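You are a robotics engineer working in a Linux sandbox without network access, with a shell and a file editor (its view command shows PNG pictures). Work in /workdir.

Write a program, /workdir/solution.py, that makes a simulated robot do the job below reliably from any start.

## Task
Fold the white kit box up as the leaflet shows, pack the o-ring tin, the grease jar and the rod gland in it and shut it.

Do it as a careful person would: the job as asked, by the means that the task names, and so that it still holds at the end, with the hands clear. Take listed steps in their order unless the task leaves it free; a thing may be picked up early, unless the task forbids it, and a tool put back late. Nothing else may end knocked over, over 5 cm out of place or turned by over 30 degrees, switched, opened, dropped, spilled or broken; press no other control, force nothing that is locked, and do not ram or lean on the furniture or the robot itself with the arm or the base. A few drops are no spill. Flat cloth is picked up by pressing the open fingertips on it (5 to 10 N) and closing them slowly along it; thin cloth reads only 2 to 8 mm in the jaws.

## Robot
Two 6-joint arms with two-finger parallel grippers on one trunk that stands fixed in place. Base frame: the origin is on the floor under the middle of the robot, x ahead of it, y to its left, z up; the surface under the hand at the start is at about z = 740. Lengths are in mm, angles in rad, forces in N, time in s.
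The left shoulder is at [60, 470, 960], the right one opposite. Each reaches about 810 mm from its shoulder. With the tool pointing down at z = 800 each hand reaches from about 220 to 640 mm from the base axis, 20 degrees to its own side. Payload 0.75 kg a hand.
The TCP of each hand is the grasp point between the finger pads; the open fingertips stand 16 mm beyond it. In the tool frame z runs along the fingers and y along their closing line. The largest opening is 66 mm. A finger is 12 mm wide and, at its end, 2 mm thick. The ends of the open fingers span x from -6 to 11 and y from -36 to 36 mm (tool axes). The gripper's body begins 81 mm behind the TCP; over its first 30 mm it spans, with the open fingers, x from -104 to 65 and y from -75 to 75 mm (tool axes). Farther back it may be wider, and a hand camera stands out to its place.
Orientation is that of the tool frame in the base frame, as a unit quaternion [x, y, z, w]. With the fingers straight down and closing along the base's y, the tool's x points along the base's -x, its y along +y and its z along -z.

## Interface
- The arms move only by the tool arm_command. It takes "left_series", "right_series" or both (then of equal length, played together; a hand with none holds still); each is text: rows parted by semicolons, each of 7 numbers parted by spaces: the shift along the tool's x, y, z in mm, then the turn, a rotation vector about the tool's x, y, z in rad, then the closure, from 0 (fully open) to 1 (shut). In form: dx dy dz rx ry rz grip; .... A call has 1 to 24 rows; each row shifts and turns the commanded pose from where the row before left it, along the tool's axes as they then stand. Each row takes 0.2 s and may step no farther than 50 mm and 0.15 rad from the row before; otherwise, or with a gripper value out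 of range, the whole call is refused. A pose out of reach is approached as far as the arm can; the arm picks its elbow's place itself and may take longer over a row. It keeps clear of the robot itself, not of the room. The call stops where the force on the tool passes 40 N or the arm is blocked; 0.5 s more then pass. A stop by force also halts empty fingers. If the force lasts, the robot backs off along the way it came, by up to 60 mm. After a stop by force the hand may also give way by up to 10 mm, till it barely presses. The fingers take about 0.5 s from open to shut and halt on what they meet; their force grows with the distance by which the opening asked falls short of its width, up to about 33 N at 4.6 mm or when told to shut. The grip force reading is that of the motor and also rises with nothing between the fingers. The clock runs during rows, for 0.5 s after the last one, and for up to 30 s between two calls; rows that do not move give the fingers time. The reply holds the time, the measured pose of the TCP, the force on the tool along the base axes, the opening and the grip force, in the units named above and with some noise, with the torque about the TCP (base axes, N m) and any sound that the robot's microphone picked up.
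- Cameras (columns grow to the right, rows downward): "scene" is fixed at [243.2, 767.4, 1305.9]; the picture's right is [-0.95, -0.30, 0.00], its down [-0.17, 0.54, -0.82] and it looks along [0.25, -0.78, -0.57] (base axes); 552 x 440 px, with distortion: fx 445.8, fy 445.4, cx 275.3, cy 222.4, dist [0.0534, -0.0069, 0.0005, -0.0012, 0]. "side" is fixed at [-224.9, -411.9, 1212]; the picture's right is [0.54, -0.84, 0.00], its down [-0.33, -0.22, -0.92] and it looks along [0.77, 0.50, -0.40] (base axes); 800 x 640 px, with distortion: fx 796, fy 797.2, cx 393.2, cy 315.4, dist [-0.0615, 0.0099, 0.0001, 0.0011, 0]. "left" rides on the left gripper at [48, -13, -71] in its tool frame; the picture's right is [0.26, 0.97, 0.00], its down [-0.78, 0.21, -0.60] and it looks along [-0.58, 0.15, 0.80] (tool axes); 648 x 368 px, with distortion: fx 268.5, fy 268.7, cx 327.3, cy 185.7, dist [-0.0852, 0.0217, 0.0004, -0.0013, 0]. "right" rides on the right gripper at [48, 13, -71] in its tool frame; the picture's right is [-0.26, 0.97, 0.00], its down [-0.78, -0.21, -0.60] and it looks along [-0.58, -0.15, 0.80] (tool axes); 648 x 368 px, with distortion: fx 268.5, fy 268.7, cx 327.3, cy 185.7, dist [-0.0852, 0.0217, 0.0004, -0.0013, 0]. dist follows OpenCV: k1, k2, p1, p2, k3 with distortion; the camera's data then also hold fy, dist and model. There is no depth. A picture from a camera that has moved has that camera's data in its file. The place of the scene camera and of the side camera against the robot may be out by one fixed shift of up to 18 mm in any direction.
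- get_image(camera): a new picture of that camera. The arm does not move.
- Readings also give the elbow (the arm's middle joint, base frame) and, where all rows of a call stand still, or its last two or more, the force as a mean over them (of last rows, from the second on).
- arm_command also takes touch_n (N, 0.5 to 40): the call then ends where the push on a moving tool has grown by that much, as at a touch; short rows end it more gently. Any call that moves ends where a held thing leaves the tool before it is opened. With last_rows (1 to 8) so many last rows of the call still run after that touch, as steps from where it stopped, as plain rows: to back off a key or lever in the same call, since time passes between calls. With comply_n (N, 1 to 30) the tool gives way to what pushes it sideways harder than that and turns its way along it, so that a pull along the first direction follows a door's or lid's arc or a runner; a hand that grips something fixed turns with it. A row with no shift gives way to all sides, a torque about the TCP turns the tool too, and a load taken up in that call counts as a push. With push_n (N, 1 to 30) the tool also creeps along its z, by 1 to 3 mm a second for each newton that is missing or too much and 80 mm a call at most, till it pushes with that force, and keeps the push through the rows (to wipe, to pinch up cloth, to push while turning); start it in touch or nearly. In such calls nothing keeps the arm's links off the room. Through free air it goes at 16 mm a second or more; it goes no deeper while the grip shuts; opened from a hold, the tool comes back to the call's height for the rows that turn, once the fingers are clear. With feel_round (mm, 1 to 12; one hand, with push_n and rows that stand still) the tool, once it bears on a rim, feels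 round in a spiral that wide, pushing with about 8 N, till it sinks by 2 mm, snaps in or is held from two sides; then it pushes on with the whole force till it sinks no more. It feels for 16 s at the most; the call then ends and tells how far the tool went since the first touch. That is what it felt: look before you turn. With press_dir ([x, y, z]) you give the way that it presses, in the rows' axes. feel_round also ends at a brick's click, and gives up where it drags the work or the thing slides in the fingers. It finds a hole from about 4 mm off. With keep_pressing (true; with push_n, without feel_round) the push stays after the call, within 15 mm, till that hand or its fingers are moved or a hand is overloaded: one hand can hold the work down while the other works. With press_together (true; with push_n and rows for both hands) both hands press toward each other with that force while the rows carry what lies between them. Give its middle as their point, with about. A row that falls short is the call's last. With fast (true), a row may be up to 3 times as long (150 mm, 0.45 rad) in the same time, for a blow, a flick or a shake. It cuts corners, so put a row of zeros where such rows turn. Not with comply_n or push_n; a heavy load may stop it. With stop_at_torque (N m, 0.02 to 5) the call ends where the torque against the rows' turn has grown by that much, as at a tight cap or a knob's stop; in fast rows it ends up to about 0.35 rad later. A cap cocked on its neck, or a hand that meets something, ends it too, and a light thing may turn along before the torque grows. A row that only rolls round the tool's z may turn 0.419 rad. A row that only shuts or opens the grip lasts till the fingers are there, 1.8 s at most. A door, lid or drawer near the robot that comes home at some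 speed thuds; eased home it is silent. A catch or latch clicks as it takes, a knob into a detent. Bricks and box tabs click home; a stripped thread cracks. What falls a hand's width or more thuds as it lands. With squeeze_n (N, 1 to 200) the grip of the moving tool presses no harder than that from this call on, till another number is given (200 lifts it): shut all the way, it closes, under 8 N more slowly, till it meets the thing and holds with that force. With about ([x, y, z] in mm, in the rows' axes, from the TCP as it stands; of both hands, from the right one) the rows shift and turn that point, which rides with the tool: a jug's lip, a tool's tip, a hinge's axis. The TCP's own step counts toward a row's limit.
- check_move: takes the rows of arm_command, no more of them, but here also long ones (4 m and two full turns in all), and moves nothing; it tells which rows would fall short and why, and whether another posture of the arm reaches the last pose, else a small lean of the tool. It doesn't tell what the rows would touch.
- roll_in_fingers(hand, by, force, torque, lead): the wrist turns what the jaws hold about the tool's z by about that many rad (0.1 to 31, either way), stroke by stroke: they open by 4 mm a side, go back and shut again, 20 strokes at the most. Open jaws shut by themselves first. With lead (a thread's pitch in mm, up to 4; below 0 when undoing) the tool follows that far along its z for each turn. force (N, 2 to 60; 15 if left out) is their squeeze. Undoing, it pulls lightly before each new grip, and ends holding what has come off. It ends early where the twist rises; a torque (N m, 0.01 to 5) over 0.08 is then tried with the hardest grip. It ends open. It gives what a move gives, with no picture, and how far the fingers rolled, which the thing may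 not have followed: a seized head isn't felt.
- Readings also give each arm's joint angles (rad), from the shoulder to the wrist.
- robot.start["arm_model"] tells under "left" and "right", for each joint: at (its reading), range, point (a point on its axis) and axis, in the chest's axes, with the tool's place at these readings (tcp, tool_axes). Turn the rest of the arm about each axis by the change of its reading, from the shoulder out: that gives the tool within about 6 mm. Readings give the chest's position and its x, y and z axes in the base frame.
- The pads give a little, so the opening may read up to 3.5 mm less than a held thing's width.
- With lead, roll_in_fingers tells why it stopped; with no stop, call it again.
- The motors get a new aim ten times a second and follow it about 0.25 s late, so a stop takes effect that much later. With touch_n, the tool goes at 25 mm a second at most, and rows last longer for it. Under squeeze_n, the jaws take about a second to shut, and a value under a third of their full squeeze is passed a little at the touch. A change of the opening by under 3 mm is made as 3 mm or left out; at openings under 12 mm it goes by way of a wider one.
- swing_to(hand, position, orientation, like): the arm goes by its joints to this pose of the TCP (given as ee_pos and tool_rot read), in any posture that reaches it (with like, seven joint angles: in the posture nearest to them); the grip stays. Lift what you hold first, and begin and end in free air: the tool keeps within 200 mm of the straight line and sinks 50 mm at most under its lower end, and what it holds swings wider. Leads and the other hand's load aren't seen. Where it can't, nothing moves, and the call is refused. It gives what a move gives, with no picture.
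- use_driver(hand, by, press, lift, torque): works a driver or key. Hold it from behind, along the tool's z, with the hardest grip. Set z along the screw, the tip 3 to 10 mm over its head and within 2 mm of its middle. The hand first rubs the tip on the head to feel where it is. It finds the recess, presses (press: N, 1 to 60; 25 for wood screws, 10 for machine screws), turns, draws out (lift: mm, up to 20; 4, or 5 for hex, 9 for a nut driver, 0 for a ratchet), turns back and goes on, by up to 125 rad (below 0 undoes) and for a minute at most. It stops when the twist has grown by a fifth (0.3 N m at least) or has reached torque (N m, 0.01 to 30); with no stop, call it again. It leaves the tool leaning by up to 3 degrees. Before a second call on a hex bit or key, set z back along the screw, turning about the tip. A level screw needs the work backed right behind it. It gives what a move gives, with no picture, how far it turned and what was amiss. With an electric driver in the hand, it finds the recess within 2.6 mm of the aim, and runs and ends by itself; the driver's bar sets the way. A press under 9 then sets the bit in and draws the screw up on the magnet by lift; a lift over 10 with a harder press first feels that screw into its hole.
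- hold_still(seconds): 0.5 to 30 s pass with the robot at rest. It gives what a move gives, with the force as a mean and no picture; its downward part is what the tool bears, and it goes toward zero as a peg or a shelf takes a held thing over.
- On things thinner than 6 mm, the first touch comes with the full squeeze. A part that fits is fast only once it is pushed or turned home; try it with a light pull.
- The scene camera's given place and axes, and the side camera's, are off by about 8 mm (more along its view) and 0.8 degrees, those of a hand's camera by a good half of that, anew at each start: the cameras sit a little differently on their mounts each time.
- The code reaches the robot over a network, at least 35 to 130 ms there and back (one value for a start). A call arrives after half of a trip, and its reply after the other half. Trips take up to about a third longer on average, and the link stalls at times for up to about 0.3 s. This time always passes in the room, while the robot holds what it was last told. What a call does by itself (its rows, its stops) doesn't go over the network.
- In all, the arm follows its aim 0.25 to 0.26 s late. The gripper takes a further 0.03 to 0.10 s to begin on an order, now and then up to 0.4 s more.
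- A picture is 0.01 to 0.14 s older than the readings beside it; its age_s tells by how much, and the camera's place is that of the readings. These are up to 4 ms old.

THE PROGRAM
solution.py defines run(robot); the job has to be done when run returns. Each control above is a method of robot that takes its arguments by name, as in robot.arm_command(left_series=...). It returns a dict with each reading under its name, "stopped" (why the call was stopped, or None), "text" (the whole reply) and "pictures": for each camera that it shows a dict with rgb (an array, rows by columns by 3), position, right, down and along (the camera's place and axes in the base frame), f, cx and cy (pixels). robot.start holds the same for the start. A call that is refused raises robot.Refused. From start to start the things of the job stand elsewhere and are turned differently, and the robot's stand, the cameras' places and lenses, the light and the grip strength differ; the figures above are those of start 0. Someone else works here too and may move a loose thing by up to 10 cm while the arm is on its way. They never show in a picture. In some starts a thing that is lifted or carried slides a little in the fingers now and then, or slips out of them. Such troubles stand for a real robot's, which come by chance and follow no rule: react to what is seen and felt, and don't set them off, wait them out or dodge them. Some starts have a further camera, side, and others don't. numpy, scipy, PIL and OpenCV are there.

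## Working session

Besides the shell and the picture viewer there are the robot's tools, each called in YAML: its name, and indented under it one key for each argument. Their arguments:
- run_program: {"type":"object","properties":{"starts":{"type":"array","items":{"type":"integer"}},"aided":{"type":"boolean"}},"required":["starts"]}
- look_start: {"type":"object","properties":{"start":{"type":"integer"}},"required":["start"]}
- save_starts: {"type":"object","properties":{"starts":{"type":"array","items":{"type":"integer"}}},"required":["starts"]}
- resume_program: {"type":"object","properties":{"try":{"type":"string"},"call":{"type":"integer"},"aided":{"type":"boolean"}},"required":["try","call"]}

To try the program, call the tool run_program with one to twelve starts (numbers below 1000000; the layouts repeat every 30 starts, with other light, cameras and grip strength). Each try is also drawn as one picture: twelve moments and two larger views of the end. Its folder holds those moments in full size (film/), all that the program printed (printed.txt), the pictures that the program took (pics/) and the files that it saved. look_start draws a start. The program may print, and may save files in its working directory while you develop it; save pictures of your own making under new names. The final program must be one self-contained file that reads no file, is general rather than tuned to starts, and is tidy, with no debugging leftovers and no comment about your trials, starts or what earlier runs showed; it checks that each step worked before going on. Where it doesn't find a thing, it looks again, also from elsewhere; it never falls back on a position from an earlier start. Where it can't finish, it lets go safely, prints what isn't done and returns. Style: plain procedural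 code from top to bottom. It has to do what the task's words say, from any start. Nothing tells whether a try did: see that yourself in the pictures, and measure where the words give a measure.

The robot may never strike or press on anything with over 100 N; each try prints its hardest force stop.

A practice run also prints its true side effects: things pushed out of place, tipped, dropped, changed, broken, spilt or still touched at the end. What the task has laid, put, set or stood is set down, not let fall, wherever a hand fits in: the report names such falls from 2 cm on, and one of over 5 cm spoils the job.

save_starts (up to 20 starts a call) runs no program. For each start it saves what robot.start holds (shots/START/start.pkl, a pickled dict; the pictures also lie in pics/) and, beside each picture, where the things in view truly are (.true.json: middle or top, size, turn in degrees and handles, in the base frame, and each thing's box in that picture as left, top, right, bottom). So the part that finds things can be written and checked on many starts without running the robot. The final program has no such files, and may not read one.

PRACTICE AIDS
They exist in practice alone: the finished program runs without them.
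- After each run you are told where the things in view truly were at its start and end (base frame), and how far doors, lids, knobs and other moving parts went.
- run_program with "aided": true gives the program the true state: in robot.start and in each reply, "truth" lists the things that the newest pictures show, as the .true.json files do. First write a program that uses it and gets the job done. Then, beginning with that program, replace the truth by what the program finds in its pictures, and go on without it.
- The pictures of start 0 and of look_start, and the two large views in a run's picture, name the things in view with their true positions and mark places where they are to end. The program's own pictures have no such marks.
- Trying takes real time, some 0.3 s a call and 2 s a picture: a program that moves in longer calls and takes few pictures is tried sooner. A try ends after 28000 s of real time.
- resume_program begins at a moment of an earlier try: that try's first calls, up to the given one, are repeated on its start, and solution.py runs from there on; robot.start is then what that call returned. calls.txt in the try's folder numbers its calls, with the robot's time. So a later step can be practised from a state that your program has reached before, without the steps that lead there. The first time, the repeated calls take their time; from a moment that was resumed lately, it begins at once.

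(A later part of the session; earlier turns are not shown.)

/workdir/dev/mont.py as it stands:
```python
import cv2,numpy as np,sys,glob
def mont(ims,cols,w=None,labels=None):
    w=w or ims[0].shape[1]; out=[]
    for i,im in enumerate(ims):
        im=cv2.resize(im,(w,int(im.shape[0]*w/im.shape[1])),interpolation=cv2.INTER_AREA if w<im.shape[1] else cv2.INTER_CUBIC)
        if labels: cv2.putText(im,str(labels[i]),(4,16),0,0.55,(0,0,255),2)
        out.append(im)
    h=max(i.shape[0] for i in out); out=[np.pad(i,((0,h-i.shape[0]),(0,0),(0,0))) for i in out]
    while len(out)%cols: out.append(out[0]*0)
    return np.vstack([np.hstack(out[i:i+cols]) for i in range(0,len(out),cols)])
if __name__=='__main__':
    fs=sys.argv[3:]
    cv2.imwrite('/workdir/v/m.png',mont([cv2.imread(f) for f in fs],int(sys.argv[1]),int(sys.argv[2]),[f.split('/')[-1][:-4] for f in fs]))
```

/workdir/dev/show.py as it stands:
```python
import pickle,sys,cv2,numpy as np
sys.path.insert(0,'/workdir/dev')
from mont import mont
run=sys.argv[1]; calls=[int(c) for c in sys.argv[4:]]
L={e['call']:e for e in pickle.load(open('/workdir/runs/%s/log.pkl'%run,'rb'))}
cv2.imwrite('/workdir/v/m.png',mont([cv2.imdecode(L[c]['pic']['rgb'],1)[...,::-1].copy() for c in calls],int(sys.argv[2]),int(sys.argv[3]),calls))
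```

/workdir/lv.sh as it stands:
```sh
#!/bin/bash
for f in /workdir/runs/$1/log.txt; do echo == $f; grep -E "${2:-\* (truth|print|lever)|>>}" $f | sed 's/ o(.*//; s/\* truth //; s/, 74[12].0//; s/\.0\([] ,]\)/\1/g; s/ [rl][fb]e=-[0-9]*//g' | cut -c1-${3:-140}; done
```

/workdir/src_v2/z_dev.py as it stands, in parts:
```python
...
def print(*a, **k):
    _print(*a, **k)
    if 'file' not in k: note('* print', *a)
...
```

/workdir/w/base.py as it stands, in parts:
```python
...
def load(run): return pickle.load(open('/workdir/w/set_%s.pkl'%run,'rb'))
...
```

run_program:
  starts: [48,78,58,59]
  aided: true

```text
start 48: the program ran to its end; ended at 1214 s after 619 calls; force stops 0; side effects: none; picture: runs/091_start48/film.png
truly, at the start (base frame, mm): white kit box middle [295.0, 168.0, 741.0], turned 42.0 degrees; o-ring tin middle [534.0, 3.0, 751.0], turned 76.0 degrees; white kit box inside top [294.0, 169.0, 743.0], turned 42.0 degrees; grease jar middle [551.0, -161.0, 752.0], turned -159.0 degrees; rod gland middle [391.0, -51.0, 751.0], turned 113.0 degrees; white kit box right side middle [386.0, 251.0, 741.0], turned to 0.0 degrees (shut 90.0, open 0.0); white kit box right front ear middle [462.0, 168.0, 741.0], turned to -0.0 degrees (shut 90.0, open 0.0); white kit box front wall middle [372.0, 85.0, 741.0], turned to -0.0 degrees (shut 90.0, open 0.0); white kit box wall top middle [392.0, 62.0, 741.0], turned to -0.0 degrees (shut 90.0, open 0.0); white kit box right back ear middle [310.0, 334.0, 741.0], turned to 0.0 degrees (shut 90.0, open 0.0); white kit box back wall middle [219.0, 252.0, 741.0], turned to -0.0 degrees (shut 90.0, open 0.0); white kit box inner wall middle [412.0, 41.0, 741.0], turned to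 -0.0 degrees (shut 90.0, open 0.0); white kit box left side middle [205.0, 85.0, 741.0], turned to 0.0 degrees (shut 90.0, open 0.0); white kit box left front ear middle [281.0, 2.0, 741.0], turned to -0.0 degrees (shut 90.0, open 0.0); white kit box left back ear middle [129.0, 168.0, 741.0], turned to 0.0 degrees (shut 90.0, open 0.0); white kit box right lid wing middle [227.0, 410.0, 741.0], turned to 0.0 degrees (shut 90.0, open 0.0)
truly, at the end (base frame, mm): white kit box middle [357.0, -15.0, 741.0], turned -15.0 degrees; o-ring tin middle [309.0, -12.0, 754.0], turned 14.0 degrees; grease jar middle [364.0, -3.0, 755.0], turned -175.0 degrees; rod gland middle [407.0, -38.0, 754.0], turned 47.0 degrees; white kit box wall top middle [335.0, -96.0, 795.0], turned to 85.1 degrees (shut 90.0, open 0.0); white kit box front wall middle [334.0, -99.0, 768.0], turned to 89.5 degrees (shut 90.0, open 0.0); white kit box lid flap middle [337.0, -88.0, 772.0], turned to 87.1 degrees (shut 90.0, open 0.0); white kit box inner wall middle [336.0, -92.0, 769.0], turned to 94.1 degrees (shut 90.0, open 0.0); white kit box left front ear middle [270.0, -79.0, 768.0], turned to 89.6 degrees (shut 90.0, open 0.0); white kit box right front ear middle [400.0, -113.0, 768.0], turned to 89.6 degrees (shut 90.0, open 0.0); white kit box lid middle [359.0, -9.0, 794.0], turned to 92.6 degrees (shut 90.0, open 0.0); white kit box left lid wing middle [269.0, 12.0, 774.0], turned to 88.9 degrees (shut 90.0, open 0.0); white kit box left side middle [264.0, 9.0, 768.0], turned to 89.9 degrees (shut 90.0, open 0.0); white kit box right lid wing middle [447.0, -36.0, 774.0], turned to 88.6 degrees (shut 90.0, open 0.0); white kit box right side middle [450.0, -40.0, 768.0], turned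 to 89.9 degrees (shut 90.0, open 0.0); white kit box left back ear middle [313.0, 83.0, 768.0], turned to 89.5 degrees (shut 90.0, open 0.0)
truly, parts that move: white kit box right side turns from 90 (shut) to 0 (open) degrees: 0 at the start, 0 to 158.9 on the way, 89.9 at the end; white kit box right front ear turns from 90 (shut) to 0 (open) degrees: -0 at the start, -71.2 to 156 on the way, 89.6 at the end; white kit box front wall turns from 90 (shut) to 0 (open) degrees: -0 at the start, -0.1 to 90.5 on the way, 89.5 at the end; white kit box wall top turns from 90 (shut) to 0 (open) degrees: -0 at the start, -0.2 to 98 on the way, 85.1 at the end; white kit box right back ear turns from 90 (shut) to 0 (open) degrees: 0 at the start, -68 to 156.9 on the way, 89.5 at the end; white kit box back wall turns from 90 (shut) to 0 (open) degrees: -0 at the start, -9.3 to 90.5 on the way, 87.6 at the end; white kit box inner wall turns from 90 (shut) to 0 (open) degrees: -0 at the start, -0 to 109.4 on the way, 94.1 at the end; white kit box left side turns from 90 (shut) to 0 (open) degrees: 0 at the start, 0 to 158.8 on the way, 89.9 at the end
The box is folded, packed and shut.

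start 78: the program ran to its end; ended at 232 s after 145 calls; force stops 0; side effects: kit rings on the floor; picture: runs/091_start78/film.png
truly, at the start (base frame, mm): white kit box middle [295.0, 168.0, 741.0], turned 42.0 degrees; o-ring tin middle [534.0, 3.0, 751.0], turned 76.0 degrees; white kit box inside top [294.0, 169.0, 743.0], turned 42.0 degrees; grease jar middle [551.0, -161.0, 752.0], turned -159.0 degrees; rod gland middle [391.0, -51.0, 751.0], turned 113.0 degrees; white kit box left front ear middle [281.0, 2.0, 741.0], turned to -0.0 degrees (shut 90.0, open 0.0); white kit box right side middle [386.0, 251.0, 741.0], turned to 0.0 degrees (shut 90.0, open 0.0); white kit box right front ear middle [462.0, 168.0, 741.0], turned to -0.0 degrees (shut 90.0, open 0.0); white kit box front wall middle [372.0, 85.0, 741.0], turned to -0.0 degrees (shut 90.0, open 0.0); white kit box inner wall middle [412.0, 41.0, 741.0], turned to -0.0 degrees (shut 90.0, open 0.0); white kit box wall top middle [392.0, 62.0, 741.0], turned to -0.0 degrees (shut 90.0, open 0.0); white kit box right back ear middle [310.0, 334.0, 741.0], turned to 0.0 degrees (shut 90.0, open 0.0); white kit box back wall middle [219.0, 252.0, 741.0], turned to -0.0 degrees (shut 90.0, open 0.0); white kit box left side middle [205.0, 85.0, 741.0], turned to 0.0 degrees (shut 90.0, open 0.0); white kit box left back ear middle [129.0, 168.0, 741.0], turned to 0.0 degrees (shut 90.0, open 0.0); white kit box lid middle [146.0, 332.0, 741.0], turned to 0.0 degrees (shut 90.0, open 0.0)
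truly, at the end (base frame, mm): white kit box middle [339.0, 60.0, 742.0], turned 40.0 degrees; o-ring tin middle [549.0, -122.0, 11.0], turned 100.0 degrees; white kit box inside top [338.0, 61.0, 743.0], turned 40.0 degrees; grease jar middle [557.0, -259.0, 752.0], turned -167.0 degrees; rod gland middle [587.0, -332.0, 751.0], turned 76.0 degrees; white kit box left front ear middle [316.0, -105.0, 742.0], turned to 0.0 degrees (shut 90.0, open 0.0); white kit box right lid wing middle [283.0, 305.0, 742.0], turned to 0.0 degrees (shut 90.0, open 0.0); white kit box left side middle [244.0, -19.0, 742.0], turned to 0.0 degrees (shut 90.0, open 0.0); white kit box right back ear middle [362.0, 225.0, 742.0], turned to 0.1 degrees (shut 90.0, open 0.0); white kit box inner wall middle [449.0, -73.0, 742.0], turned to 0.0 degrees (shut 90.0, open 0.0); white kit box wall top middle [430.0, -51.0, 742.0], turned to 0.4 degrees (shut 90.0, open 0.0); white kit box lid middle [198.0, 230.0, 741.0], turned to 0.0 degrees (shut 90.0, open 0.0); white kit box front wall middle [411.0, -28.0, 741.0], turned to 0.0 degrees (shut 90.0, open 0.0); white kit box back wall middle [267.0, 147.0, 742.0], turned to -0.0 degrees (shut 90.0, open 0.0); white kit box lid flap middle [132.0, 310.0, 742.0], turned to 0.0 degrees (shut 90.0, open 0.0); white kit box right side middle [434.0, 138.0, 742.0], turned to 0.0 degrees (shut 90.0, open 0.0)
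truly, parts that move: white kit box left front ear turns from 90 (shut) to 0 (open) degrees: -0 at the start, -0 to -0 on the way, 0 at the end; white kit box right side turns from 90 (shut) to 0 (open) degrees: 0 at the start, 0 to 0 on the way, 0 at the end; white kit box right front ear turns from 90 (shut) to 0 (open) degrees: -0 at the start, -0 to -0 on the way, 0 at the end; white kit box front wall turns from 90 (shut) to 0 (open) degrees: -0 at the start, -0.1 to -0 on the way, 0 at the end; white kit box inner wall turns from 90 (shut) to 0 (open) degrees: -0 at the start, -0 to -0 on the way, 0 at the end; white kit box wall top turns from 90 (shut) to 0 (open) degrees: -0 at the start, -0 to 0.4 on the way, 0.4 at the end; white kit box right back ear turns from 90 (shut) to 0 (open) degrees: 0 at the start, 0 to 0.1 on the way, 0.1 at the end; white kit box back wall turns from 90 (shut) to 0 (open) degrees: -0 at the start, -0.1 to -0 on the way, -0 at the end
making room for the blank: the o-ring tin is not where it should be; trying again
Not done: finding the box, and the steps after it.

start 58: the program ran to its end; ended at 1354 s after 693 calls; force stops 1, the hardest at 40 N; side effects: none; picture: runs/091_start58/film.png
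truly, at the start (base frame, mm): white kit box middle [376.0, 179.0, 741.0], turned -16.0 degrees; o-ring tin middle [583.0, -236.0, 751.0], turned 136.0 degrees; white kit box inside top [377.0, 181.0, 743.0], turned -16.0 degrees; grease jar middle [330.0, -132.0, 752.0], turned 8.0 degrees; rod gland middle [436.0, -209.0, 751.0], turned -32.0 degrees; white kit box front wall middle [345.0, 70.0, 741.0], turned to -0.0 degrees (shut 90.0, open 0.0); white kit box wall top middle [337.0, 41.0, 741.0], turned to -0.0 degrees (shut 90.0, open 0.0); white kit box left front ear middle [227.0, 104.0, 741.0], turned to -0.0 degrees (shut 90.0, open 0.0); white kit box inner wall middle [329.0, 13.0, 741.0], turned to -0.0 degrees (shut 90.0, open 0.0); white kit box left side middle [258.0, 213.0, 741.0], turned to 0.0 degrees (shut 90.0, open 0.0); white kit box right front ear middle [464.0, 37.0, 741.0], turned to -0.0 degrees (shut 90.0, open 0.0); white kit box right side middle [495.0, 146.0, 741.0], turned to 0.0 degrees (shut 90.0, open 0.0); white kit box back wall middle [407.0, 288.0, 741.0], turned to -0.0 degrees (shut 90.0, open 0.0); white kit box left back ear middle [288.0, 321.0, 741.0], turned to 0.0 degrees (shut 90.0, open 0.0); white kit box right back ear middle [525.0, 254.0, 741.0], turned to 0.0 degrees (shut 90.0, open 0.0); white kit box lid middle [436.0, 392.0, 741.0], turned to 0.0 degrees (shut 90.0, open 0.0)
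truly, at the end (base frame, mm): white kit box middle [372.0, -17.0, 741.0], turned -15.0 degrees; o-ring tin middle [323.0, -14.0, 754.0], turned 96.0 degrees; white kit box inside top [372.0, -15.0, 743.0], turned -15.0 degrees; grease jar middle [378.0, -6.0, 755.0], turned -19.0 degrees; rod gland middle [420.0, -40.0, 754.0], turned -82.0 degrees; white kit box wall top middle [350.0, -98.0, 795.0], turned to 84.7 degrees (shut 90.0, open 0.0); white kit box front wall middle [350.0, -101.0, 768.0], turned to 89.5 degrees (shut 90.0, open 0.0); white kit box inner wall middle [351.0, -94.0, 769.0], turned to 94.5 degrees (shut 90.0, open 0.0); white kit box left front ear middle [285.0, -81.0, 768.0], turned to 89.6 degrees (shut 90.0, open 0.0); white kit box lid flap middle [352.0, -90.0, 769.0], turned to 86.4 degrees (shut 90.0, open 0.0); white kit box right front ear middle [415.0, -115.0, 768.0], turned to 89.6 degrees (shut 90.0, open 0.0); white kit box lid middle [373.0, -10.0, 793.0], turned to 93.4 degrees (shut 90.0, open 0.0); white kit box left lid wing middle [283.0, 10.0, 772.0], turned to 88.4 degrees (shut 90.0, open 0.0); white kit box left side middle [278.0, 7.0, 768.0], turned to 89.8 degrees (shut 90.0, open 0.0); white kit box right lid wing middle [462.0, -37.0, 772.0], turned to 88.1 degrees (shut 90.0, open 0.0); white kit box right side middle [465.0, -42.0, 768.0], turned to 89.9 degrees (shut 90.0, open 0.0)
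truly, parts that move: white kit box front wall turns from 90 (shut) to 0 (open) degrees: -0 at the start, -0.1 to 90.5 on the way, 89.5 at the end; white kit box wall top turns from 90 (shut) to 0 (open) degrees: -0 at the start, -0.2 to 98 on the way, 84.7 at the end; white kit box left front ear turns from 90 (shut) to 0 (open) degrees: -0 at the start, -69.8 to 156.6 on the way, 89.6 at the end; white kit box inner wall turns from 90 (shut) to 0 (open) degrees: -0 at the start, -0 to 110 on the way, 94.5 at the end; white kit box left side turns from 90 (shut) to 0 (open) degrees: 0 at the start, 0 to 158.5 on the way, 89.8 at the end; white kit box right front ear turns from 90 (shut) to 0 (open) degrees: -0 at the start, -72.1 to 155.9 on the way, 89.6 at the end; white kit box right side turns from 90 (shut) to 0 (open) degrees: 0 at the start, 0 to 159.1 on the way, 89.9 at the end; white kit box back wall turns from 90 (shut) to 0 (open) degrees: -0 at the start, -1.4 to 90.5 on the way, 87.7 at the end
sliding the blank into reach: stopped in row 13 (left hand): the force on the tool passed its limit at 40 N (the readings are from after the stop); the commanded pose is now the measured one; trying again
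The box is folded, packed and shut.

start 59: the program ran to its end; ended at 1208 s after 589 calls; force stops 0; side effects: none; picture: runs/091_start59/film.png
truly, at the start (base frame, mm): white kit box middle [446.0, 116.0, 741.0], turned 23.0 degrees; o-ring tin middle [395.0, -137.0, 751.0], turned 165.0 degrees; white kit box inside top [445.0, 117.0, 743.0], turned 23.0 degrees; grease jar middle [577.0, -116.0, 752.0], turned 20.0 degrees; rod gland middle [554.0, -314.0, 751.0], turned 33.0 degrees; white kit box left side middle [333.0, 67.0, 741.0], turned to 0.0 degrees (shut 90.0, open 0.0); white kit box left front ear middle [377.0, -36.0, 741.0], turned to -0.0 degrees (shut 90.0, open 0.0); white kit box left back ear middle [288.0, 170.0, 741.0], turned to 0.0 degrees (shut 90.0, open 0.0); white kit box inner wall middle [514.0, -43.0, 741.0], turned to -0.0 degrees (shut 90.0, open 0.0); white kit box wall top middle [502.0, -16.0, 741.0], turned to -0.0 degrees (shut 90.0, open 0.0); white kit box front wall middle [491.0, 12.0, 741.0], turned to -0.0 degrees (shut 90.0, open 0.0); white kit box back wall middle [401.0, 220.0, 741.0], turned to -0.0 degrees (shut 90.0, open 0.0); white kit box left lid wing middle [253.0, 278.0, 741.0], turned to 0.0 degrees (shut 90.0, open 0.0); white kit box lid middle [358.0, 319.0, 741.0], turned to -0.0 degrees (shut 90.0, open 0.0); white kit box right side middle [559.0, 165.0, 741.0], turned to 0.0 degrees (shut 90.0, open 0.0); white kit box right front ear middle [603.0, 61.0, 741.0], turned to -0.0 degrees (shut 90.0, open 0.0)
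truly, at the end (base frame, mm): white kit box middle [359.0, -6.0, 741.0], turned -15.0 degrees; o-ring tin middle [309.0, 0.0, 754.0], turned 107.0 degrees; white kit box inside top [359.0, -4.0, 743.0], turned -15.0 degrees; grease jar middle [366.0, 7.0, 755.0], turned 1.0 degrees; rod gland middle [407.0, -27.0, 754.0], turned 2.0 degrees; white kit box wall top middle [338.0, -87.0, 795.0], turned to 84.9 degrees (shut 90.0, open 0.0); white kit box front wall middle [337.0, -90.0, 768.0], turned to 89.5 degrees (shut 90.0, open 0.0); white kit box lid flap middle [340.0, -79.0, 774.0], turned to 87.7 degrees (shut 90.0, open 0.0); white kit box inner wall middle [339.0, -83.0, 769.0], turned to 94.3 degrees (shut 90.0, open 0.0); white kit box left front ear middle [273.0, -70.0, 768.0], turned to 89.6 degrees (shut 90.0, open 0.0); white kit box right front ear middle [403.0, -103.0, 768.0], turned to 89.6 degrees (shut 90.0, open 0.0); white kit box lid middle [360.0, 1.0, 795.0], turned to 92.0 degrees (shut 90.0, open 0.0); white kit box left lid wing middle [270.0, 21.0, 774.0], turned to 88.6 degrees (shut 90.0, open 0.0); white kit box left side middle [265.0, 19.0, 768.0], turned to 90.3 degrees (shut 90.0, open 0.0); white kit box right lid wing middle [449.0, -26.0, 774.0], turned to 88.0 degrees (shut 90.0, open 0.0); white kit box right side middle [452.0, -30.0, 768.0], turned to 89.6 degrees (shut 90.0, open 0.0)
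truly, parts that move: white kit box left side turns from 90 (shut) to 0 (open) degrees: 0 at the start, 0 to 158.3 on the way, 90.3 at the end; white kit box left front ear turns from 90 (shut) to 0 (open) degrees: -0 at the start, -69.2 to 156.4 on the way, 89.6 at the end; white kit box left back ear turns from 90 (shut) to 0 (open) degrees: 0 at the start, -69.2 to 156.6 on the way, 89.6 at the end; white kit box inner wall turns from 90 (shut) to 0 (open) degrees: -0 at the start, -0 to 109.6 on the way, 94.3 at the end; white kit box wall top turns from 90 (shut) to 0 (open) degrees: -0 at the start, -0.1 to 97.9 on the way, 84.9 at the end; white kit box front wall turns from 90 (shut) to 0 (open) degrees: -0 at the start, -0.1 to 90.6 on the way, 89.5 at the end; white kit box back wall turns from 90 (shut) to 0 (open) degrees: -0 at the start, -2.1 to 90.5 on the way, 87.6 at the end; white kit box left lid wing turns from 90 (shut) to 0 (open) degrees: 0 at the start, 0 to 151.7 on the way, 88.6 at the end
The box is folded, packed and shut.
```

```bash
cd /workdir; ./lv.sh 091_start78 '\* (look|items|print|crash|end)|>>|calib [lr]|mount|put_down|pick_up/move' 150 | cut -c1-140; ./lv.sh 091_start58 '\* (look|print|crash|end)|>>' 110 | head -32
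```

```text
== /workdir/runs/091_start78/log.txt
#2 mount left [np.float64(1.0), np.float64(0.85)]
#3 mount right [np.float64(0.95), np.float64(0.9)]
#9 calib left 157 [ -2.7   1.5  -6.6 -21.1  -0.6   1. ] chi 3.0
#11 calib left 142 [ 0.5 -0.2 -0.   0.6 -1.5 -1. ] chi 2.8
#13 calib left 109 [-0.   0.  -0.   0.4 -0.5  0.3] chi 0.3
#16 calib left 239 [ 0.1  0.2 -0.1  0.1  1.3  0.8] chi 1.2
#18 calib right 244 [ 1.6  0.9  3.8 -8.9  4.5 -2.5] chi 2.3
#20 calib right 170 [-0.3  0.   0.1 -1.1 -1.4  1. ] chi 1.6
#22 calib right 175 [-0.   0.4 -0.1 -1.6 -1.5  0.2] chi 2.3
#25 calib right 248 [ 0.1  0.3  0.1 -2.4  1.2 -1.7] chi 2.4
#36 * items o0.65(531,-6)e-3,-9 g0.84(554,-167)e3,-6 r0.86(397,-55)e6,-4
#38 * items g0.88(555,-166)e4,-5
#39     park/pick_up/move r t=54 at [ -35.2 -415.7   18.6] err [-0.4  0.1 -1.7] F [2.4, 1.5, 4.7] op 66 d 554
#41     park/put_down/move r t=58 at [ -78.2 -472.5   54.6] err [ 0.2  1.2 -1.7] F [18.7, 10.3, -5.6] op 38.8 d 527
#42     park/put_down/travel r t=59 at [ -95.7 -490.1   54.3] err [-0.3  0.6 -2. ] F [20, 9, -5.6] op 38.8 d 516
#43     park/put_down/move r t=60 at [ -97.  -491.4   28.9] err [-1.5 -0.6 -1.4] F [3.4, 2, 5.1] op 38.8 d 515
#44     park/put_down/move r t=62 at [ -97.2 -491.1   18.2] err [-1.8 -0.4 -1.1] F [-6.9, -3.3, 7] op 38.8 d 515
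#46     park/put_down/move r t=65 at [ -94.6 -492.1   95.6] err [ 0.9 -1.4  0.3] F [-2.3, -0.4, -8] op 51.8 d 520
#47     put_down/look_down_on/travel r t=66 at [-113.8 -485.2  107.1] err [ 0.3 -1.  -0.4] F [18.5, 7.9, -3.7] op 65.8 d 502
#48 * items g0.87(560,-264)e3,-5
#49     put_down/withdraw/move r t=67 at [-113.7 -485.4  122.4] err [ 0.4 -1.3 -0.1] F [-1.8, -0.8, -8.3] op 65.8 d 505
#50     put_down/withdraw/travel r t=70 at [-269.2 -267.2  266.4] err [-0.2 -1.4  1.4] F [9.6, 10, 1] op 65.8 d 394
#61 * items o0.66(531,-6)e-3,-9 g0.84(559,-264)e2,-5 r0.86(396,-55)e5,-4
#63 * items r0.92(396,-53)e5,-2
#64     park/pick_up/move r t=91 at [ -78.4 -224.8   20.4] err [-1.1 -0.   0.1] F [2.6, 3.3, 6.4] op 65.8 d 509
#66     park/put_down/move r t=98 at [-109.7 -532.2   53.3] err [-0.9  2.3 -3. ] F [-12.1, -4, 1.9] op 44.8 d 520
#67     park/put_down/travel r t=99 at [-124.9 -563.9   52.5] err [-1.5  2.9 -3.8] F [-13.8, -3.7, 1.9] op 44.8 d 521
#68     park/put_down/move r t=100 at [-124.3 -564.7   27.7] err [-1.   2.1 -2.6] F [3.1, 2, 3.1] op 44.8 d 520
#69     park/put_down/move r t=101 at [-124.1 -565.7   19.8] err [-0.8  1.1  0.5] F [-0.6, 0.1, 7.3] op 44.8 d 520
#71     park/put_down/move r t=104 at [-122.9 -567.5   95.2] err [ 0.5 -0.7 -0.1] F [-1.2, -0.3, -7.7] op 55.8 d 525
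#72     put_down/look_down_on/travel r t=106 at [-141.  -557.8  106.9] err [-0.1 -0.2 -0.6] F [20.3, 5.5, -3.5] op 65.8 d 507
#73 * items r0.79(589,-337)e2,-5
#74     put_down/withdraw/move r t=106 at [-140.2 -558.1  122.6] err [ 0.6 -0.6  0.1] F [-0.3, 0.3, -7.8] op 65.8 d 510
#75     put_down/withdraw/travel r t=109 at [-269.  -266.2  265.9] err [-0.  -0.4  0.9] F [9.6, 9.4, 1.3] op 65.8 d 394
#86 * items o0.65(531,-6)e-3,-9 g0.84(558,-264)e1,-5 r0.80(591,-337)e4,-5
#88 * items o0.64(534,-3)e-0,-6
#89     park/pick_up/move r t=131 at [  55.3 -281.1   19.8] err [ 0.5 -0.8 -0.5] F [-15, -16.3, 5.4] op 65.8 d 569
#92     park/put_down/move r t=140 at [-135.4 -432.7   54.8] err [ 0.2  0.7 -1.4] F [14.4, 6.5, -7.3] op 51 d 420
#93     park/put_down/travel r t=141 at [-154.5 -439.7   54.7] err [-0.3  1.1 -1.6] F [13.5, 5.9, -7.7] op 51 d 404
#94     park/put_down/move r t=142 at [-156.7 -439.9   28.4] err [-2.4  0.9 -1.8] F [-6, -2.3, 5.6] op 51 d 404
#95     park/put_down/move r t=143 at [-153.6 -441.8   19.9] err [ 0.7 -1.   0.6] F [-11.2, -3.7, 7.3] op 51 d 405
#96 >> ['heard: thud']
#97     park/put_down/move r t=147 at [-153.8 -441.6   95.7] err [ 0.5 -0.8  0.4] F [-1.9, 0.1, -8.4] op 64 d 407
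#98     put_down/look_down_on/travel r t=148 at [-170.6 -447.   100.9] err [-0.2  1.   0. ] F [13.5, 5.5, -5.8] op 64 d 397
#99 * items o0.51(578,-336)e29,-214
#99 * print making room for the blank: the o-ring tin is not where it should be; trying again
#115 * items o0.58(583,-328)e34,-206 g0.83(559,-263)e2,-4 r0.79(590,-336)e3,-4
#117 * look 306 167 42.4 q0.79 off -0.6 6 -7 
#120 * look 306 167 42.3 q0.78 off -0.7 6 -8 
#123 * look 306 166 42.3 q0.77 off -0.7 6 -8 
#138 * look 351 21 23.9 q0.20 off -16.1 -16 -38 fw=46(0) bw=57(-0)
#141 * look 350 20 23.6 q0.28 off -16.4 -17 -38 fw=51(0) wt=93(0) rlw=104(0)
#144 * look 350 20 23.8 q0.29 off -16.2 -17 -38 fw=64(0) wt=107(0) iw=82(0) rlw=105(0) llw=87
#145 * print Not done: finding the box, and the steps after it.
#145 * end sim 232 real 123 Sun Dec 27 13:57:55 2026
== /workdir/runs/091_start58/log.txt
#81 * look 367 176 -16 q0.97 off 0 -7 -5 
#90 >> ['stopped in row 13 (left hand): the force on the tool passed its limit at 40 N (the readings are from 
#90 * print sliding the blank into reach: stopped in row 13 (left hand): the force on the tool passed its limi
#99 * look 395 105 -10.8 q1.00 off 0.2 -9 -4 
#113 * look 424 47 -4.2 q0.99 off -0.2 -10 -3 
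#127 * look 430 44 -2.2 q1.00 off -0.2 -9 -3 
#186 * look 440 45 -3.8 q0.99 off 0.2 -10 -4 ls=15
#200 * look 437 42 -1.8 q0.99 off 0.2 -9 -3 
#218 * look 434 46 -1.4 q0.99 off -0.4 -10 -3 ls=90
#232 * look 372 24 -1.4 q0.99 off -0.4 -9 -3 
#259 * look 355 28 -0.9 q0.97 off 0.1 -10 -3 rs=18
#273 * look 342 16 -0.5 q0.96 off -0.5 -10 -3 
#289 * look 339 14 0.5 q0.96 off -0.5 -9 -2 rs=91(0)
#307 * look 338 12 0.4 q0.95 off -0.6 -9 -2 rbe=89(-35)
#325 * look 337 13 0.5 q0.94 off -0.5 -10 -2 rfe=90(-34)
#339 * look 372 24 0 q0.96 off 0 -9 -3
#358 * look 370 23 -0.1 q0.94 off -0.1 -10 -2 lbe=89
#377 * look 369 24 -0.1 q0.94 off -0.1 -10 -2 lfe=88
#390 * look 366 24 0.8 q0.92 off -0.2 -10 -2 fw=18 lfe=83
#405 * look 362 28 0.8 q0.91 off -0.2 -11 -3 fw=47 lfe=83(90)
#422 * look 361 32 0.9 q0.93 off -0.1 -10 -2 fw=41 wt=47 iw=1
#469 * look 362 47 0.8 q0.86 off -0.2 -11 -1 fw=85(90) wt=50(70) iw=7(108) rfe=84(90)
#495 >> ['heard: click, click']
#502 * look 363 60 1 q0.91 off -0 -11 -1 fw=88 wt=86(90) iw=102(90)
#513 * look 357 55 -14.5 q0.94 off -0.5 -9 -4 
#526 * look 357 55 -14.3 q0.88 off -0.3 -9 -4 bw=33 l=-1
#569 * look 358 56 -14.3 q0.93 off -0.3 -9 -3 lf=71 rlw=89 llw=90
#580 * look 364 -9 -14.7 q0.94 off -0.7 -9 -4 
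#600 * look 364 -9 -14.7 q0.94 off -0.7 -10 -4 
#621 * look 364 -9 -14.7 q0.93 off -0.7 -9 -3 
#642 * look 364 -9 -14.7 q0.95 off -0.7 -9 -4 
```

View /workdir/runs/091_start78/film.png

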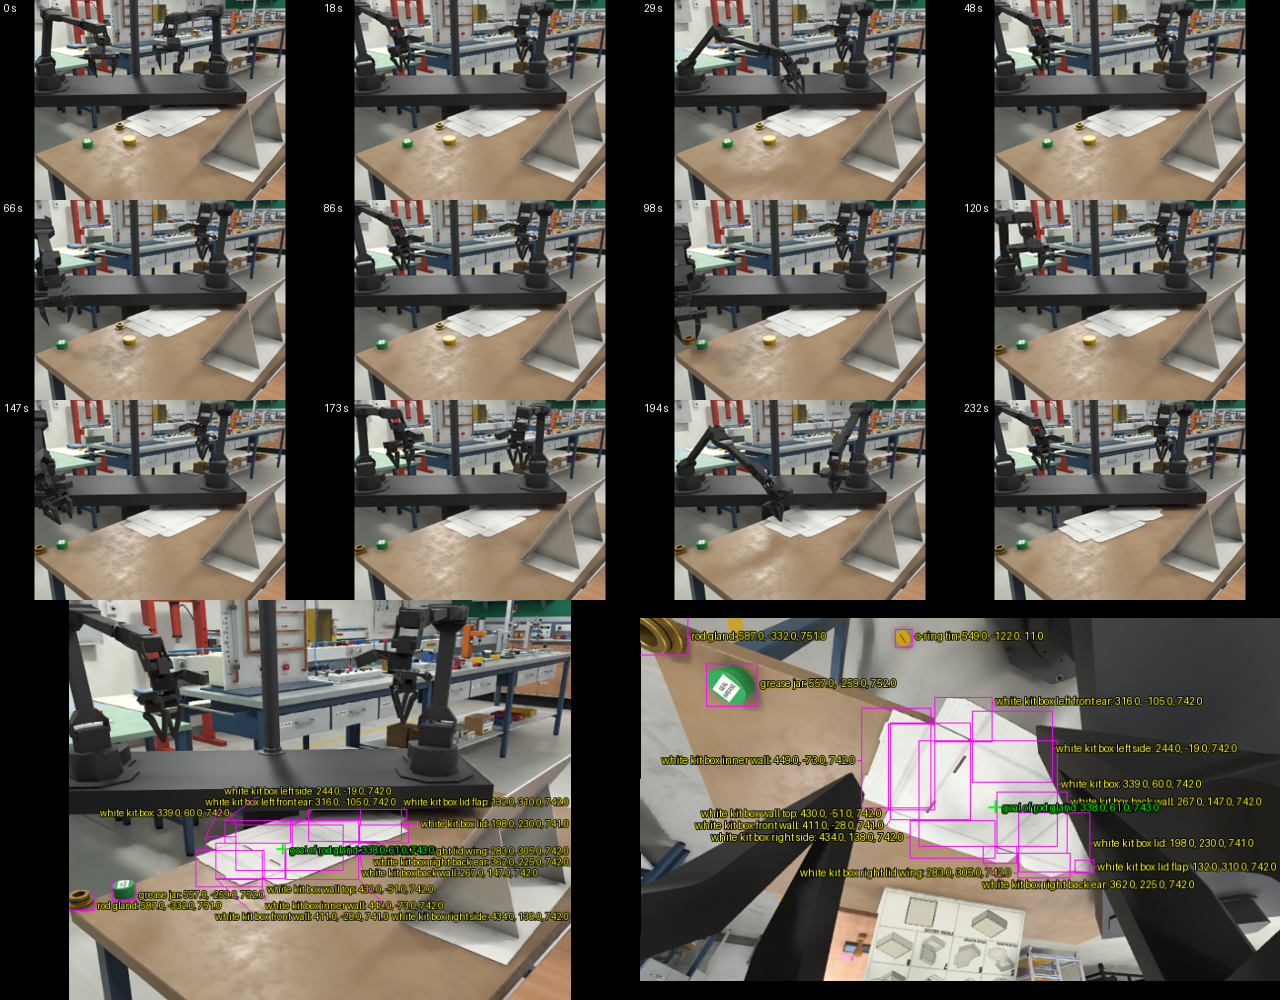

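```bash
cd /workdir && sed -n '/^#124 /,/^#137 /p' runs/091_start78/log.txt | grep -E "hold_down [rl]|slide_blank [rl]" | cut -c1-130; sed -n '/^#423 /,/^#502 /p' runs/091_start58/log.txt | grep -E "tabs [a-z]+ [0-9]|>>|look" | grep -v "    " | cut -c1-110; python3 dev/show.py 091_start78 3 430 27 29 88 116 136 137; cat w/it2.py | head -30
```

```text
#128     slide_blank/hold_down r t=191 at [ -58.7 -115.6   21.4] err [-0.5  0.5  0.9] F [-1.8, -2.8, 16.2] op 0.0 d 508
#132     slide_blank/hold_down l t=198 at [ 54.7 147.2  19.8] err [-0.7 -0.1  1. ] F [2.9, -2.3, 7.0] op 0.0 d 244
#133     slide_blank r t=203 at [-108.1 -228.8   19. ] err [-1.4  6.7  0.2] F [-2.9, 1.3, 14.2] op 0.0 d 508
#133     slide_blank l t=203 at [ 155.1 -129.9   17.1] err [-2.1  0.3 -2.6] F [-10.6, 6.6, 2.7] op 0.0 d 509
#429 * tabs up 55.8 0.0 0 [  0.5 -62.3  54.7]
#430 * tabs over 37.4 0.7 0 [ -0.4 -71.4  20.4]
#431 * tabs low 34.7 0.0 0 [ -2.1 -69.5   3.8]
#436 * tabs stuck 18.3 22.4 0 [  0.8 -70.9   4.1]
#445 * tabs pinched 8.2 23.2 0 [  0.7 -69.3   4.2]
#450 * tabs drawn 3 9.0 7.7 0 [  0.7 -83.2   4.2]
#451 * tabs drawn 6 9.0 7.8 0 [  0.7 -83.2   4.1]
#453 * tabs drawn 12 9.0 7.4 0 [  0.5 -83.3   3.7]
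#469 * look 362 47 0.8 q0.86 off -0.2 -11 -1 fw=85(90) wt=50(70) iw=7(108) rfe=84(90)
#476 * tabs up 56.2 1.4 0 [ -1.3 -63.5  53.1]
#477 * tabs over 37.1 0.5 0 [ -2.7 -75.   15.3]
#478 * tabs low 33.9 0.1 0 [ -1.9 -72.3   3.8]
#480 * tabs pinched 8.2 23.5 0 [ -0.8 -71.9   4.3]
#485 * tabs drawn 3 9.0 8.3 0 [ -0.4 -83.2   4. ]
#486 * tabs drawn 6 9.0 8.0 0 [ -0.4 -83.1   3.9]
#487 * tabs drawn 9 9.0 7.7 0 [ -0.4 -83.1   3.7]
#495 >> ['heard: click, click']
#502 * look 363 60 1.0 q0.91 off -0.0 -11 -1 fw=88 wt=86(90) iw=102(90)
exec(open('/workdir/w/base.py').read()); exec(open('/workdir/src/c2_fit.py').read()); exec(open('/workdir/src/c3_items.py').read())
import collections
np.set_printoptions(precision=2)
acc=collections.defaultdict(list); false=[]; miss=[]
for run in RUNS:
    D=[d for d in load(run) if d['kind'] in('find_item_below','find_items')]; pend=None
    for d in D:
        v=d['views'][0]; p=decode(v['pic']); view=as_view(p,v['camera'],finger_mask(p,v['mount'],v['opening']))
        kind='below' if d['kind']!='find_items' else 'A' if d['tools']['right'][0,3]>320 else 'ready'; found={}
        for n,c in d['items'].items():
            if kind=='below' and np.linalg.norm(c[:2]-d['tools']['right'][:2,3])>60: continue
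            q,pt=spot_item(view,n,(460,-140),260); e=(pt-c)[:2]; away=unit((c-v['camera'][:3,3])[:2]); found[n]=(q,np.linalg.norm(e))
            if np.linalg.norm(e)>10: false.append((round(float(q),2),n[0],run,d['call'],kind))
            elif q>.4: acc[kind,n[0],int(c[2]>741)].append((q,e@away,np.linalg.norm(e)))
        if kind=='A': pend=found
        if kind=='ready' and pend:
            for n in found:
                q,e=max(found[n],pend.get(n,(0,99)))
                if q<.5 or e>6: miss.append('%s:%d %s %.2f %.0f %s'%(run,d['call'],n[0],q,e,d['items'][n]))
for k in sorted(acc): a=np.array(acc[k]); print(k,len(a),'q',np.percentile(a[:,0],[5,50]),'away %.1f'%a[:,1].mean(),'err',np.percentile(a[:,2],[50,95,100]))
print(sorted(false)[::-1][:8]); print(len(miss),miss[:25])Traceback (most recent call last):
  File "/workdir/dev/show.py", line 6, in <module>
    cv2.imwrite('/workdir/v/m.png',mont([cv2.imdecode(L[c]['pic']['rgb'],1)[...,::-1].copy() for c in calls],int(sys.argv[2]),int(sys.argv[3]),calls))
                                                      ~^^^
KeyError: 136
```

View /workdir/v/m.png

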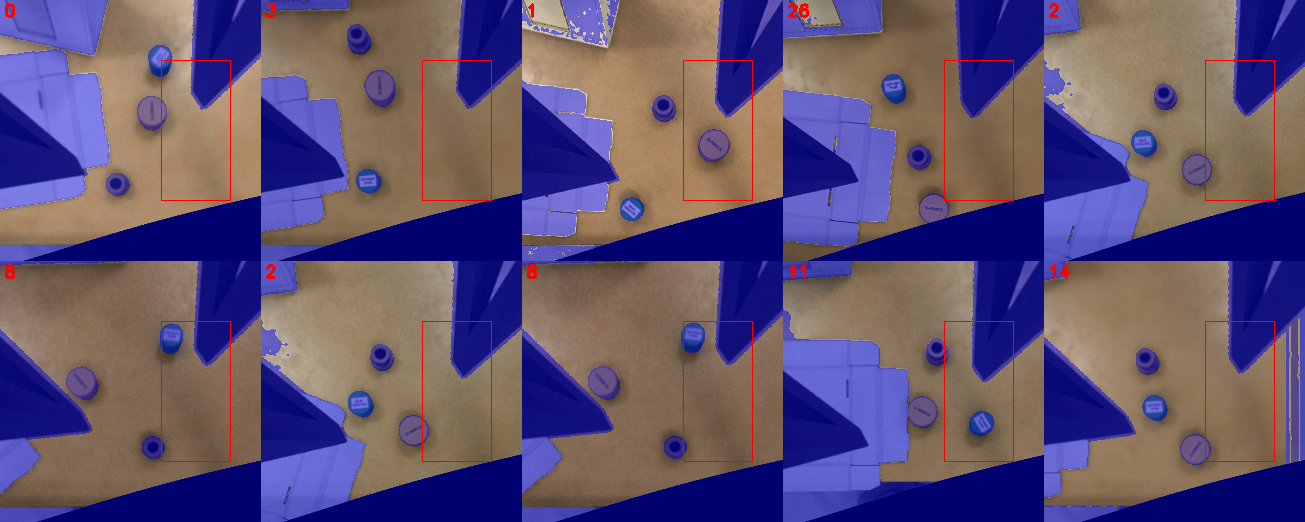

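```bash
cd /workdir && python3 - <<'E'
import pickle
L=pickle.load(open('runs/091_start78/log.pkl','rb')); print([(e['call'],e['cam'][0]) for e in L])
E
python3 dev/show.py 091_start78 3 430 27 31 88 117 137 138; cat w/base.py; cat w/mkset.py | head -40
```

```text
[(2, 'l'), (3, 'r'), (4, 'l'), (5, 'r'), (6, 's'), (7, 's'), (9, 'l'), (11, 'l'), (13, 'l'), (16, 'l'), (18, 'r'), (20, 'r'), (22, 'r'), (25, 'r'), (27, 'r'), (29, 'r'), (31, 'r'), (33, 'r'), (35, 'r'), (38, 'r'), (48, 'r'), (52, 'r'), (54, 'r'), (56, 'r'), (58, 'r'), (60, 'r'), (63, 'r'), (73, 'r'), (77, 'r'), (79, 'r'), (81, 'r'), (83, 'r'), (85, 'r'), (88, 'r'), (99, 'r'), (106, 'r'), (108, 'r'), (110, 'r'), (112, 'r'), (114, 'r'), (116, 'l'), (117, 'r'), (119, 'l'), (120, 'r'), (122, 'l'), (123, 'r'), (126, 'r'), (130, 'l'), (137, 'l'), (138, 'r'), (140, 'l'), (141, 'r'), (143, 'l'), (144, 'r')]
import sys,pickle,glob,os,time
for f in ('a_geom','b_arm','c_see'): exec(open('/workdir/src/%s.py'%f).read())
np.set_printoptions(precision=1, suppress=True, linewidth=220)
def note(*a): pass
def short(n): return ''.join(w[0] for w in n.split())
def decode(p): return {**p,'rgb':cv2.imdecode(p['rgb'],1)}
sys.path.insert(0,'/workdir/dev')
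from mont import mont
RUNS=[os.path.basename(f)[4:-4] for f in sorted(glob.glob('/workdir/w/set_*.pkl'))]
def load(run): return pickle.load(open('/workdir/w/set_%s.pkl'%run,'rb'))
def truth_angles(d): return {n:(d['true_angles'][n] if (n in d['seen'] or n not in [ear(1,1),ear(-1,1)]) else d['angles'][n]) for n in PANELS}
exec(open('/workdir/w/base.py').read())
from scipy.optimize import least_squares
def names(tr): return {t['name'].replace('white kit box ',''):t for t in tr or []}
def precise(now,angles,B0):
    A,P=[],[]
    for n,t in now.items():
        if n in PANELS and 'pivot' in t and (PANELS[n][0] in now or PANELS[n][0]=='floor') and ('back wall' in now or 'lid' not in n):
            A.append(apply(panel_pose(PANELS[n][0],angles),(*PANELS[n][1],CARD/2))); P.append(t['pivot'])
    if len(A)<3: return B0,None
    A,P=np.array(A),np.array(P); s0=np.array([np.arctan2(B0[1,0],B0[0,0]),B0[0,3],B0[1,3]])
    f=lambda s: np.r_[(apply(box_at(s),A)-P)[:,:2].ravel(),(s-s0)*(57,1,1)]
    r=least_squares(f,s0,loss='soft_l1',f_scale=.5); return box_at(r.x),abs(r.fun).max()
for run in sys.argv[1:]:
    L=pickle.load(open('/workdir/runs/%s/log.pkl'%run,'rb')); T={}; out=[]; angles={n:0. for n in PANELS}; i=0; res=[]
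    while i<len(L):
        e=L[i]; kind=e['tag'][-3] if e['tag'][-2]=='snapshots' else e['tag'][-2]
        group=[e]
        if kind in('look','survey'):
            while i+len(group)<len(L) and L[i+len(group)]['tag']==e['tag'] and L[i+len(group)]['cam']!='left': group.append(L[i+len(group)])
        i+=len(group); now={}
        for g in group: now.update(names(g['truth']))
        T.update(now); before=dict(angles)
        if 'white kit box' not in T: continue
        b=T['white kit box']; B=on_table(*b['centre'][:2],b['yaw']); new=dict(angles)
        for s in (1,-1):
            for k in (1,-1):
                if side(s) not in now and ear(s,k) in now:
                    p=apply(inverse(B),now[ear(s,k)]['pivot']); a=np.array(now[ear(s,k)]['axis'])@B[:3,:3]
                    a=a*np.sign(a[0]*(p[0]-s*SIDE_X)+a[2]*(p[2]-1.35)); new[side(s)]=float(np.degrees(np.arctan2(a[2],s*a[0])))
        if 'back wall' not in now and 'lid' in now:
            p=apply(inverse(B),now['lid']['pivot']); new['back wall']=float(np.degrees(np.arctan2(p[2]-1.35,p[1]-END_Y)))
        new.update({n:t['now'] for n,t in now.items() if 'now' in t})
        if kind not in('look','survey','glance','find_items','find_item_below'): continue
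        if kind=='look': angles=new
        B,r=precise(now,new,B); res.append(r or 0)
        vars(S).update(pickle.loads(e['S'])); S.reply=e['reply']
        views=[dict(hand=g['cam'],pic=g['pic'],camera=tool(g['cam'])@S.mount[g['cam']] if g['cam'] in HANDS else camera_pose(g['pic']),mount=S.mount.get(g['cam']),opening=S.reply.get(g['cam']+'_opening')) for g in group]
        out.append(dict(run=run,call=e['call'],kind=kind,tag=e['tag'],views=views,box=S.box,angles=dict(S.angles),unsure=set(S.unsure),before=before,true_box=B,true_angles=new,seen=set(now),
            items={n:np.array([*T[n]['centre'][:2],T[n]['foot_top_z'][0]]) for n in ITEMS if n in T},known=dict(S.items),tools={h:tool(h) for h in HANDS},openings={h:S.reply[h+'_opening'] for h in HANDS},joints={h:joints(h) for h in HANDS},tilt=b['tilt']))
    pickle.dump(out,open('/workdir/w/set_%s.pkl'%run,'wb')); print(run,len(out),np.round(np.percentile(res,[50,90,100]),1),end='; ')
```

View /workdir/v/m.png

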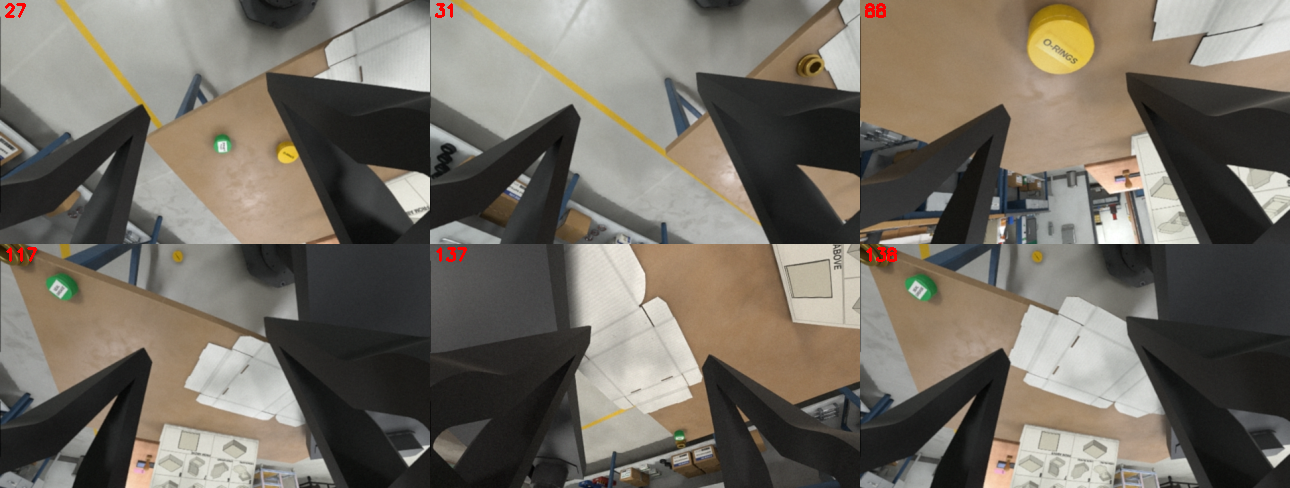

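```bash
cd /workdir; ls; wc -l src/*.py; cat b.sh
```

```text
__pycache__
b.sh
dev
geo.py
l.sh
l2.sh
l3.sh
lg.sh
lib0.py
ll.sh
lv.sh
pics
rect.py
runs
shots
solution.py
src
src_v1
src_v2
start0
tab.py
v
w
  169 src/a_geom.py
  227 src/b_arm.py
  200 src/c2_fit.py
   35 src/c3_items.py
  165 src/c_see.py
  158 src/d_look.py
  864 src/e_steps.py
    4 src/x.py
   25 src/y_truth.py
  117 src/z_dev.py
 1964 total
#!/bin/bash
cd /workdir; cat src/a_geom.py src/b_arm.py src/c_see.py src/c2_fit.py src/c3_items.py src/d_look.py src/e_steps.py src/z_dev.py "$@" > solution.py; echo "run = wrap(run)" >> solution.py; python3 -m py_compile solution.py
```

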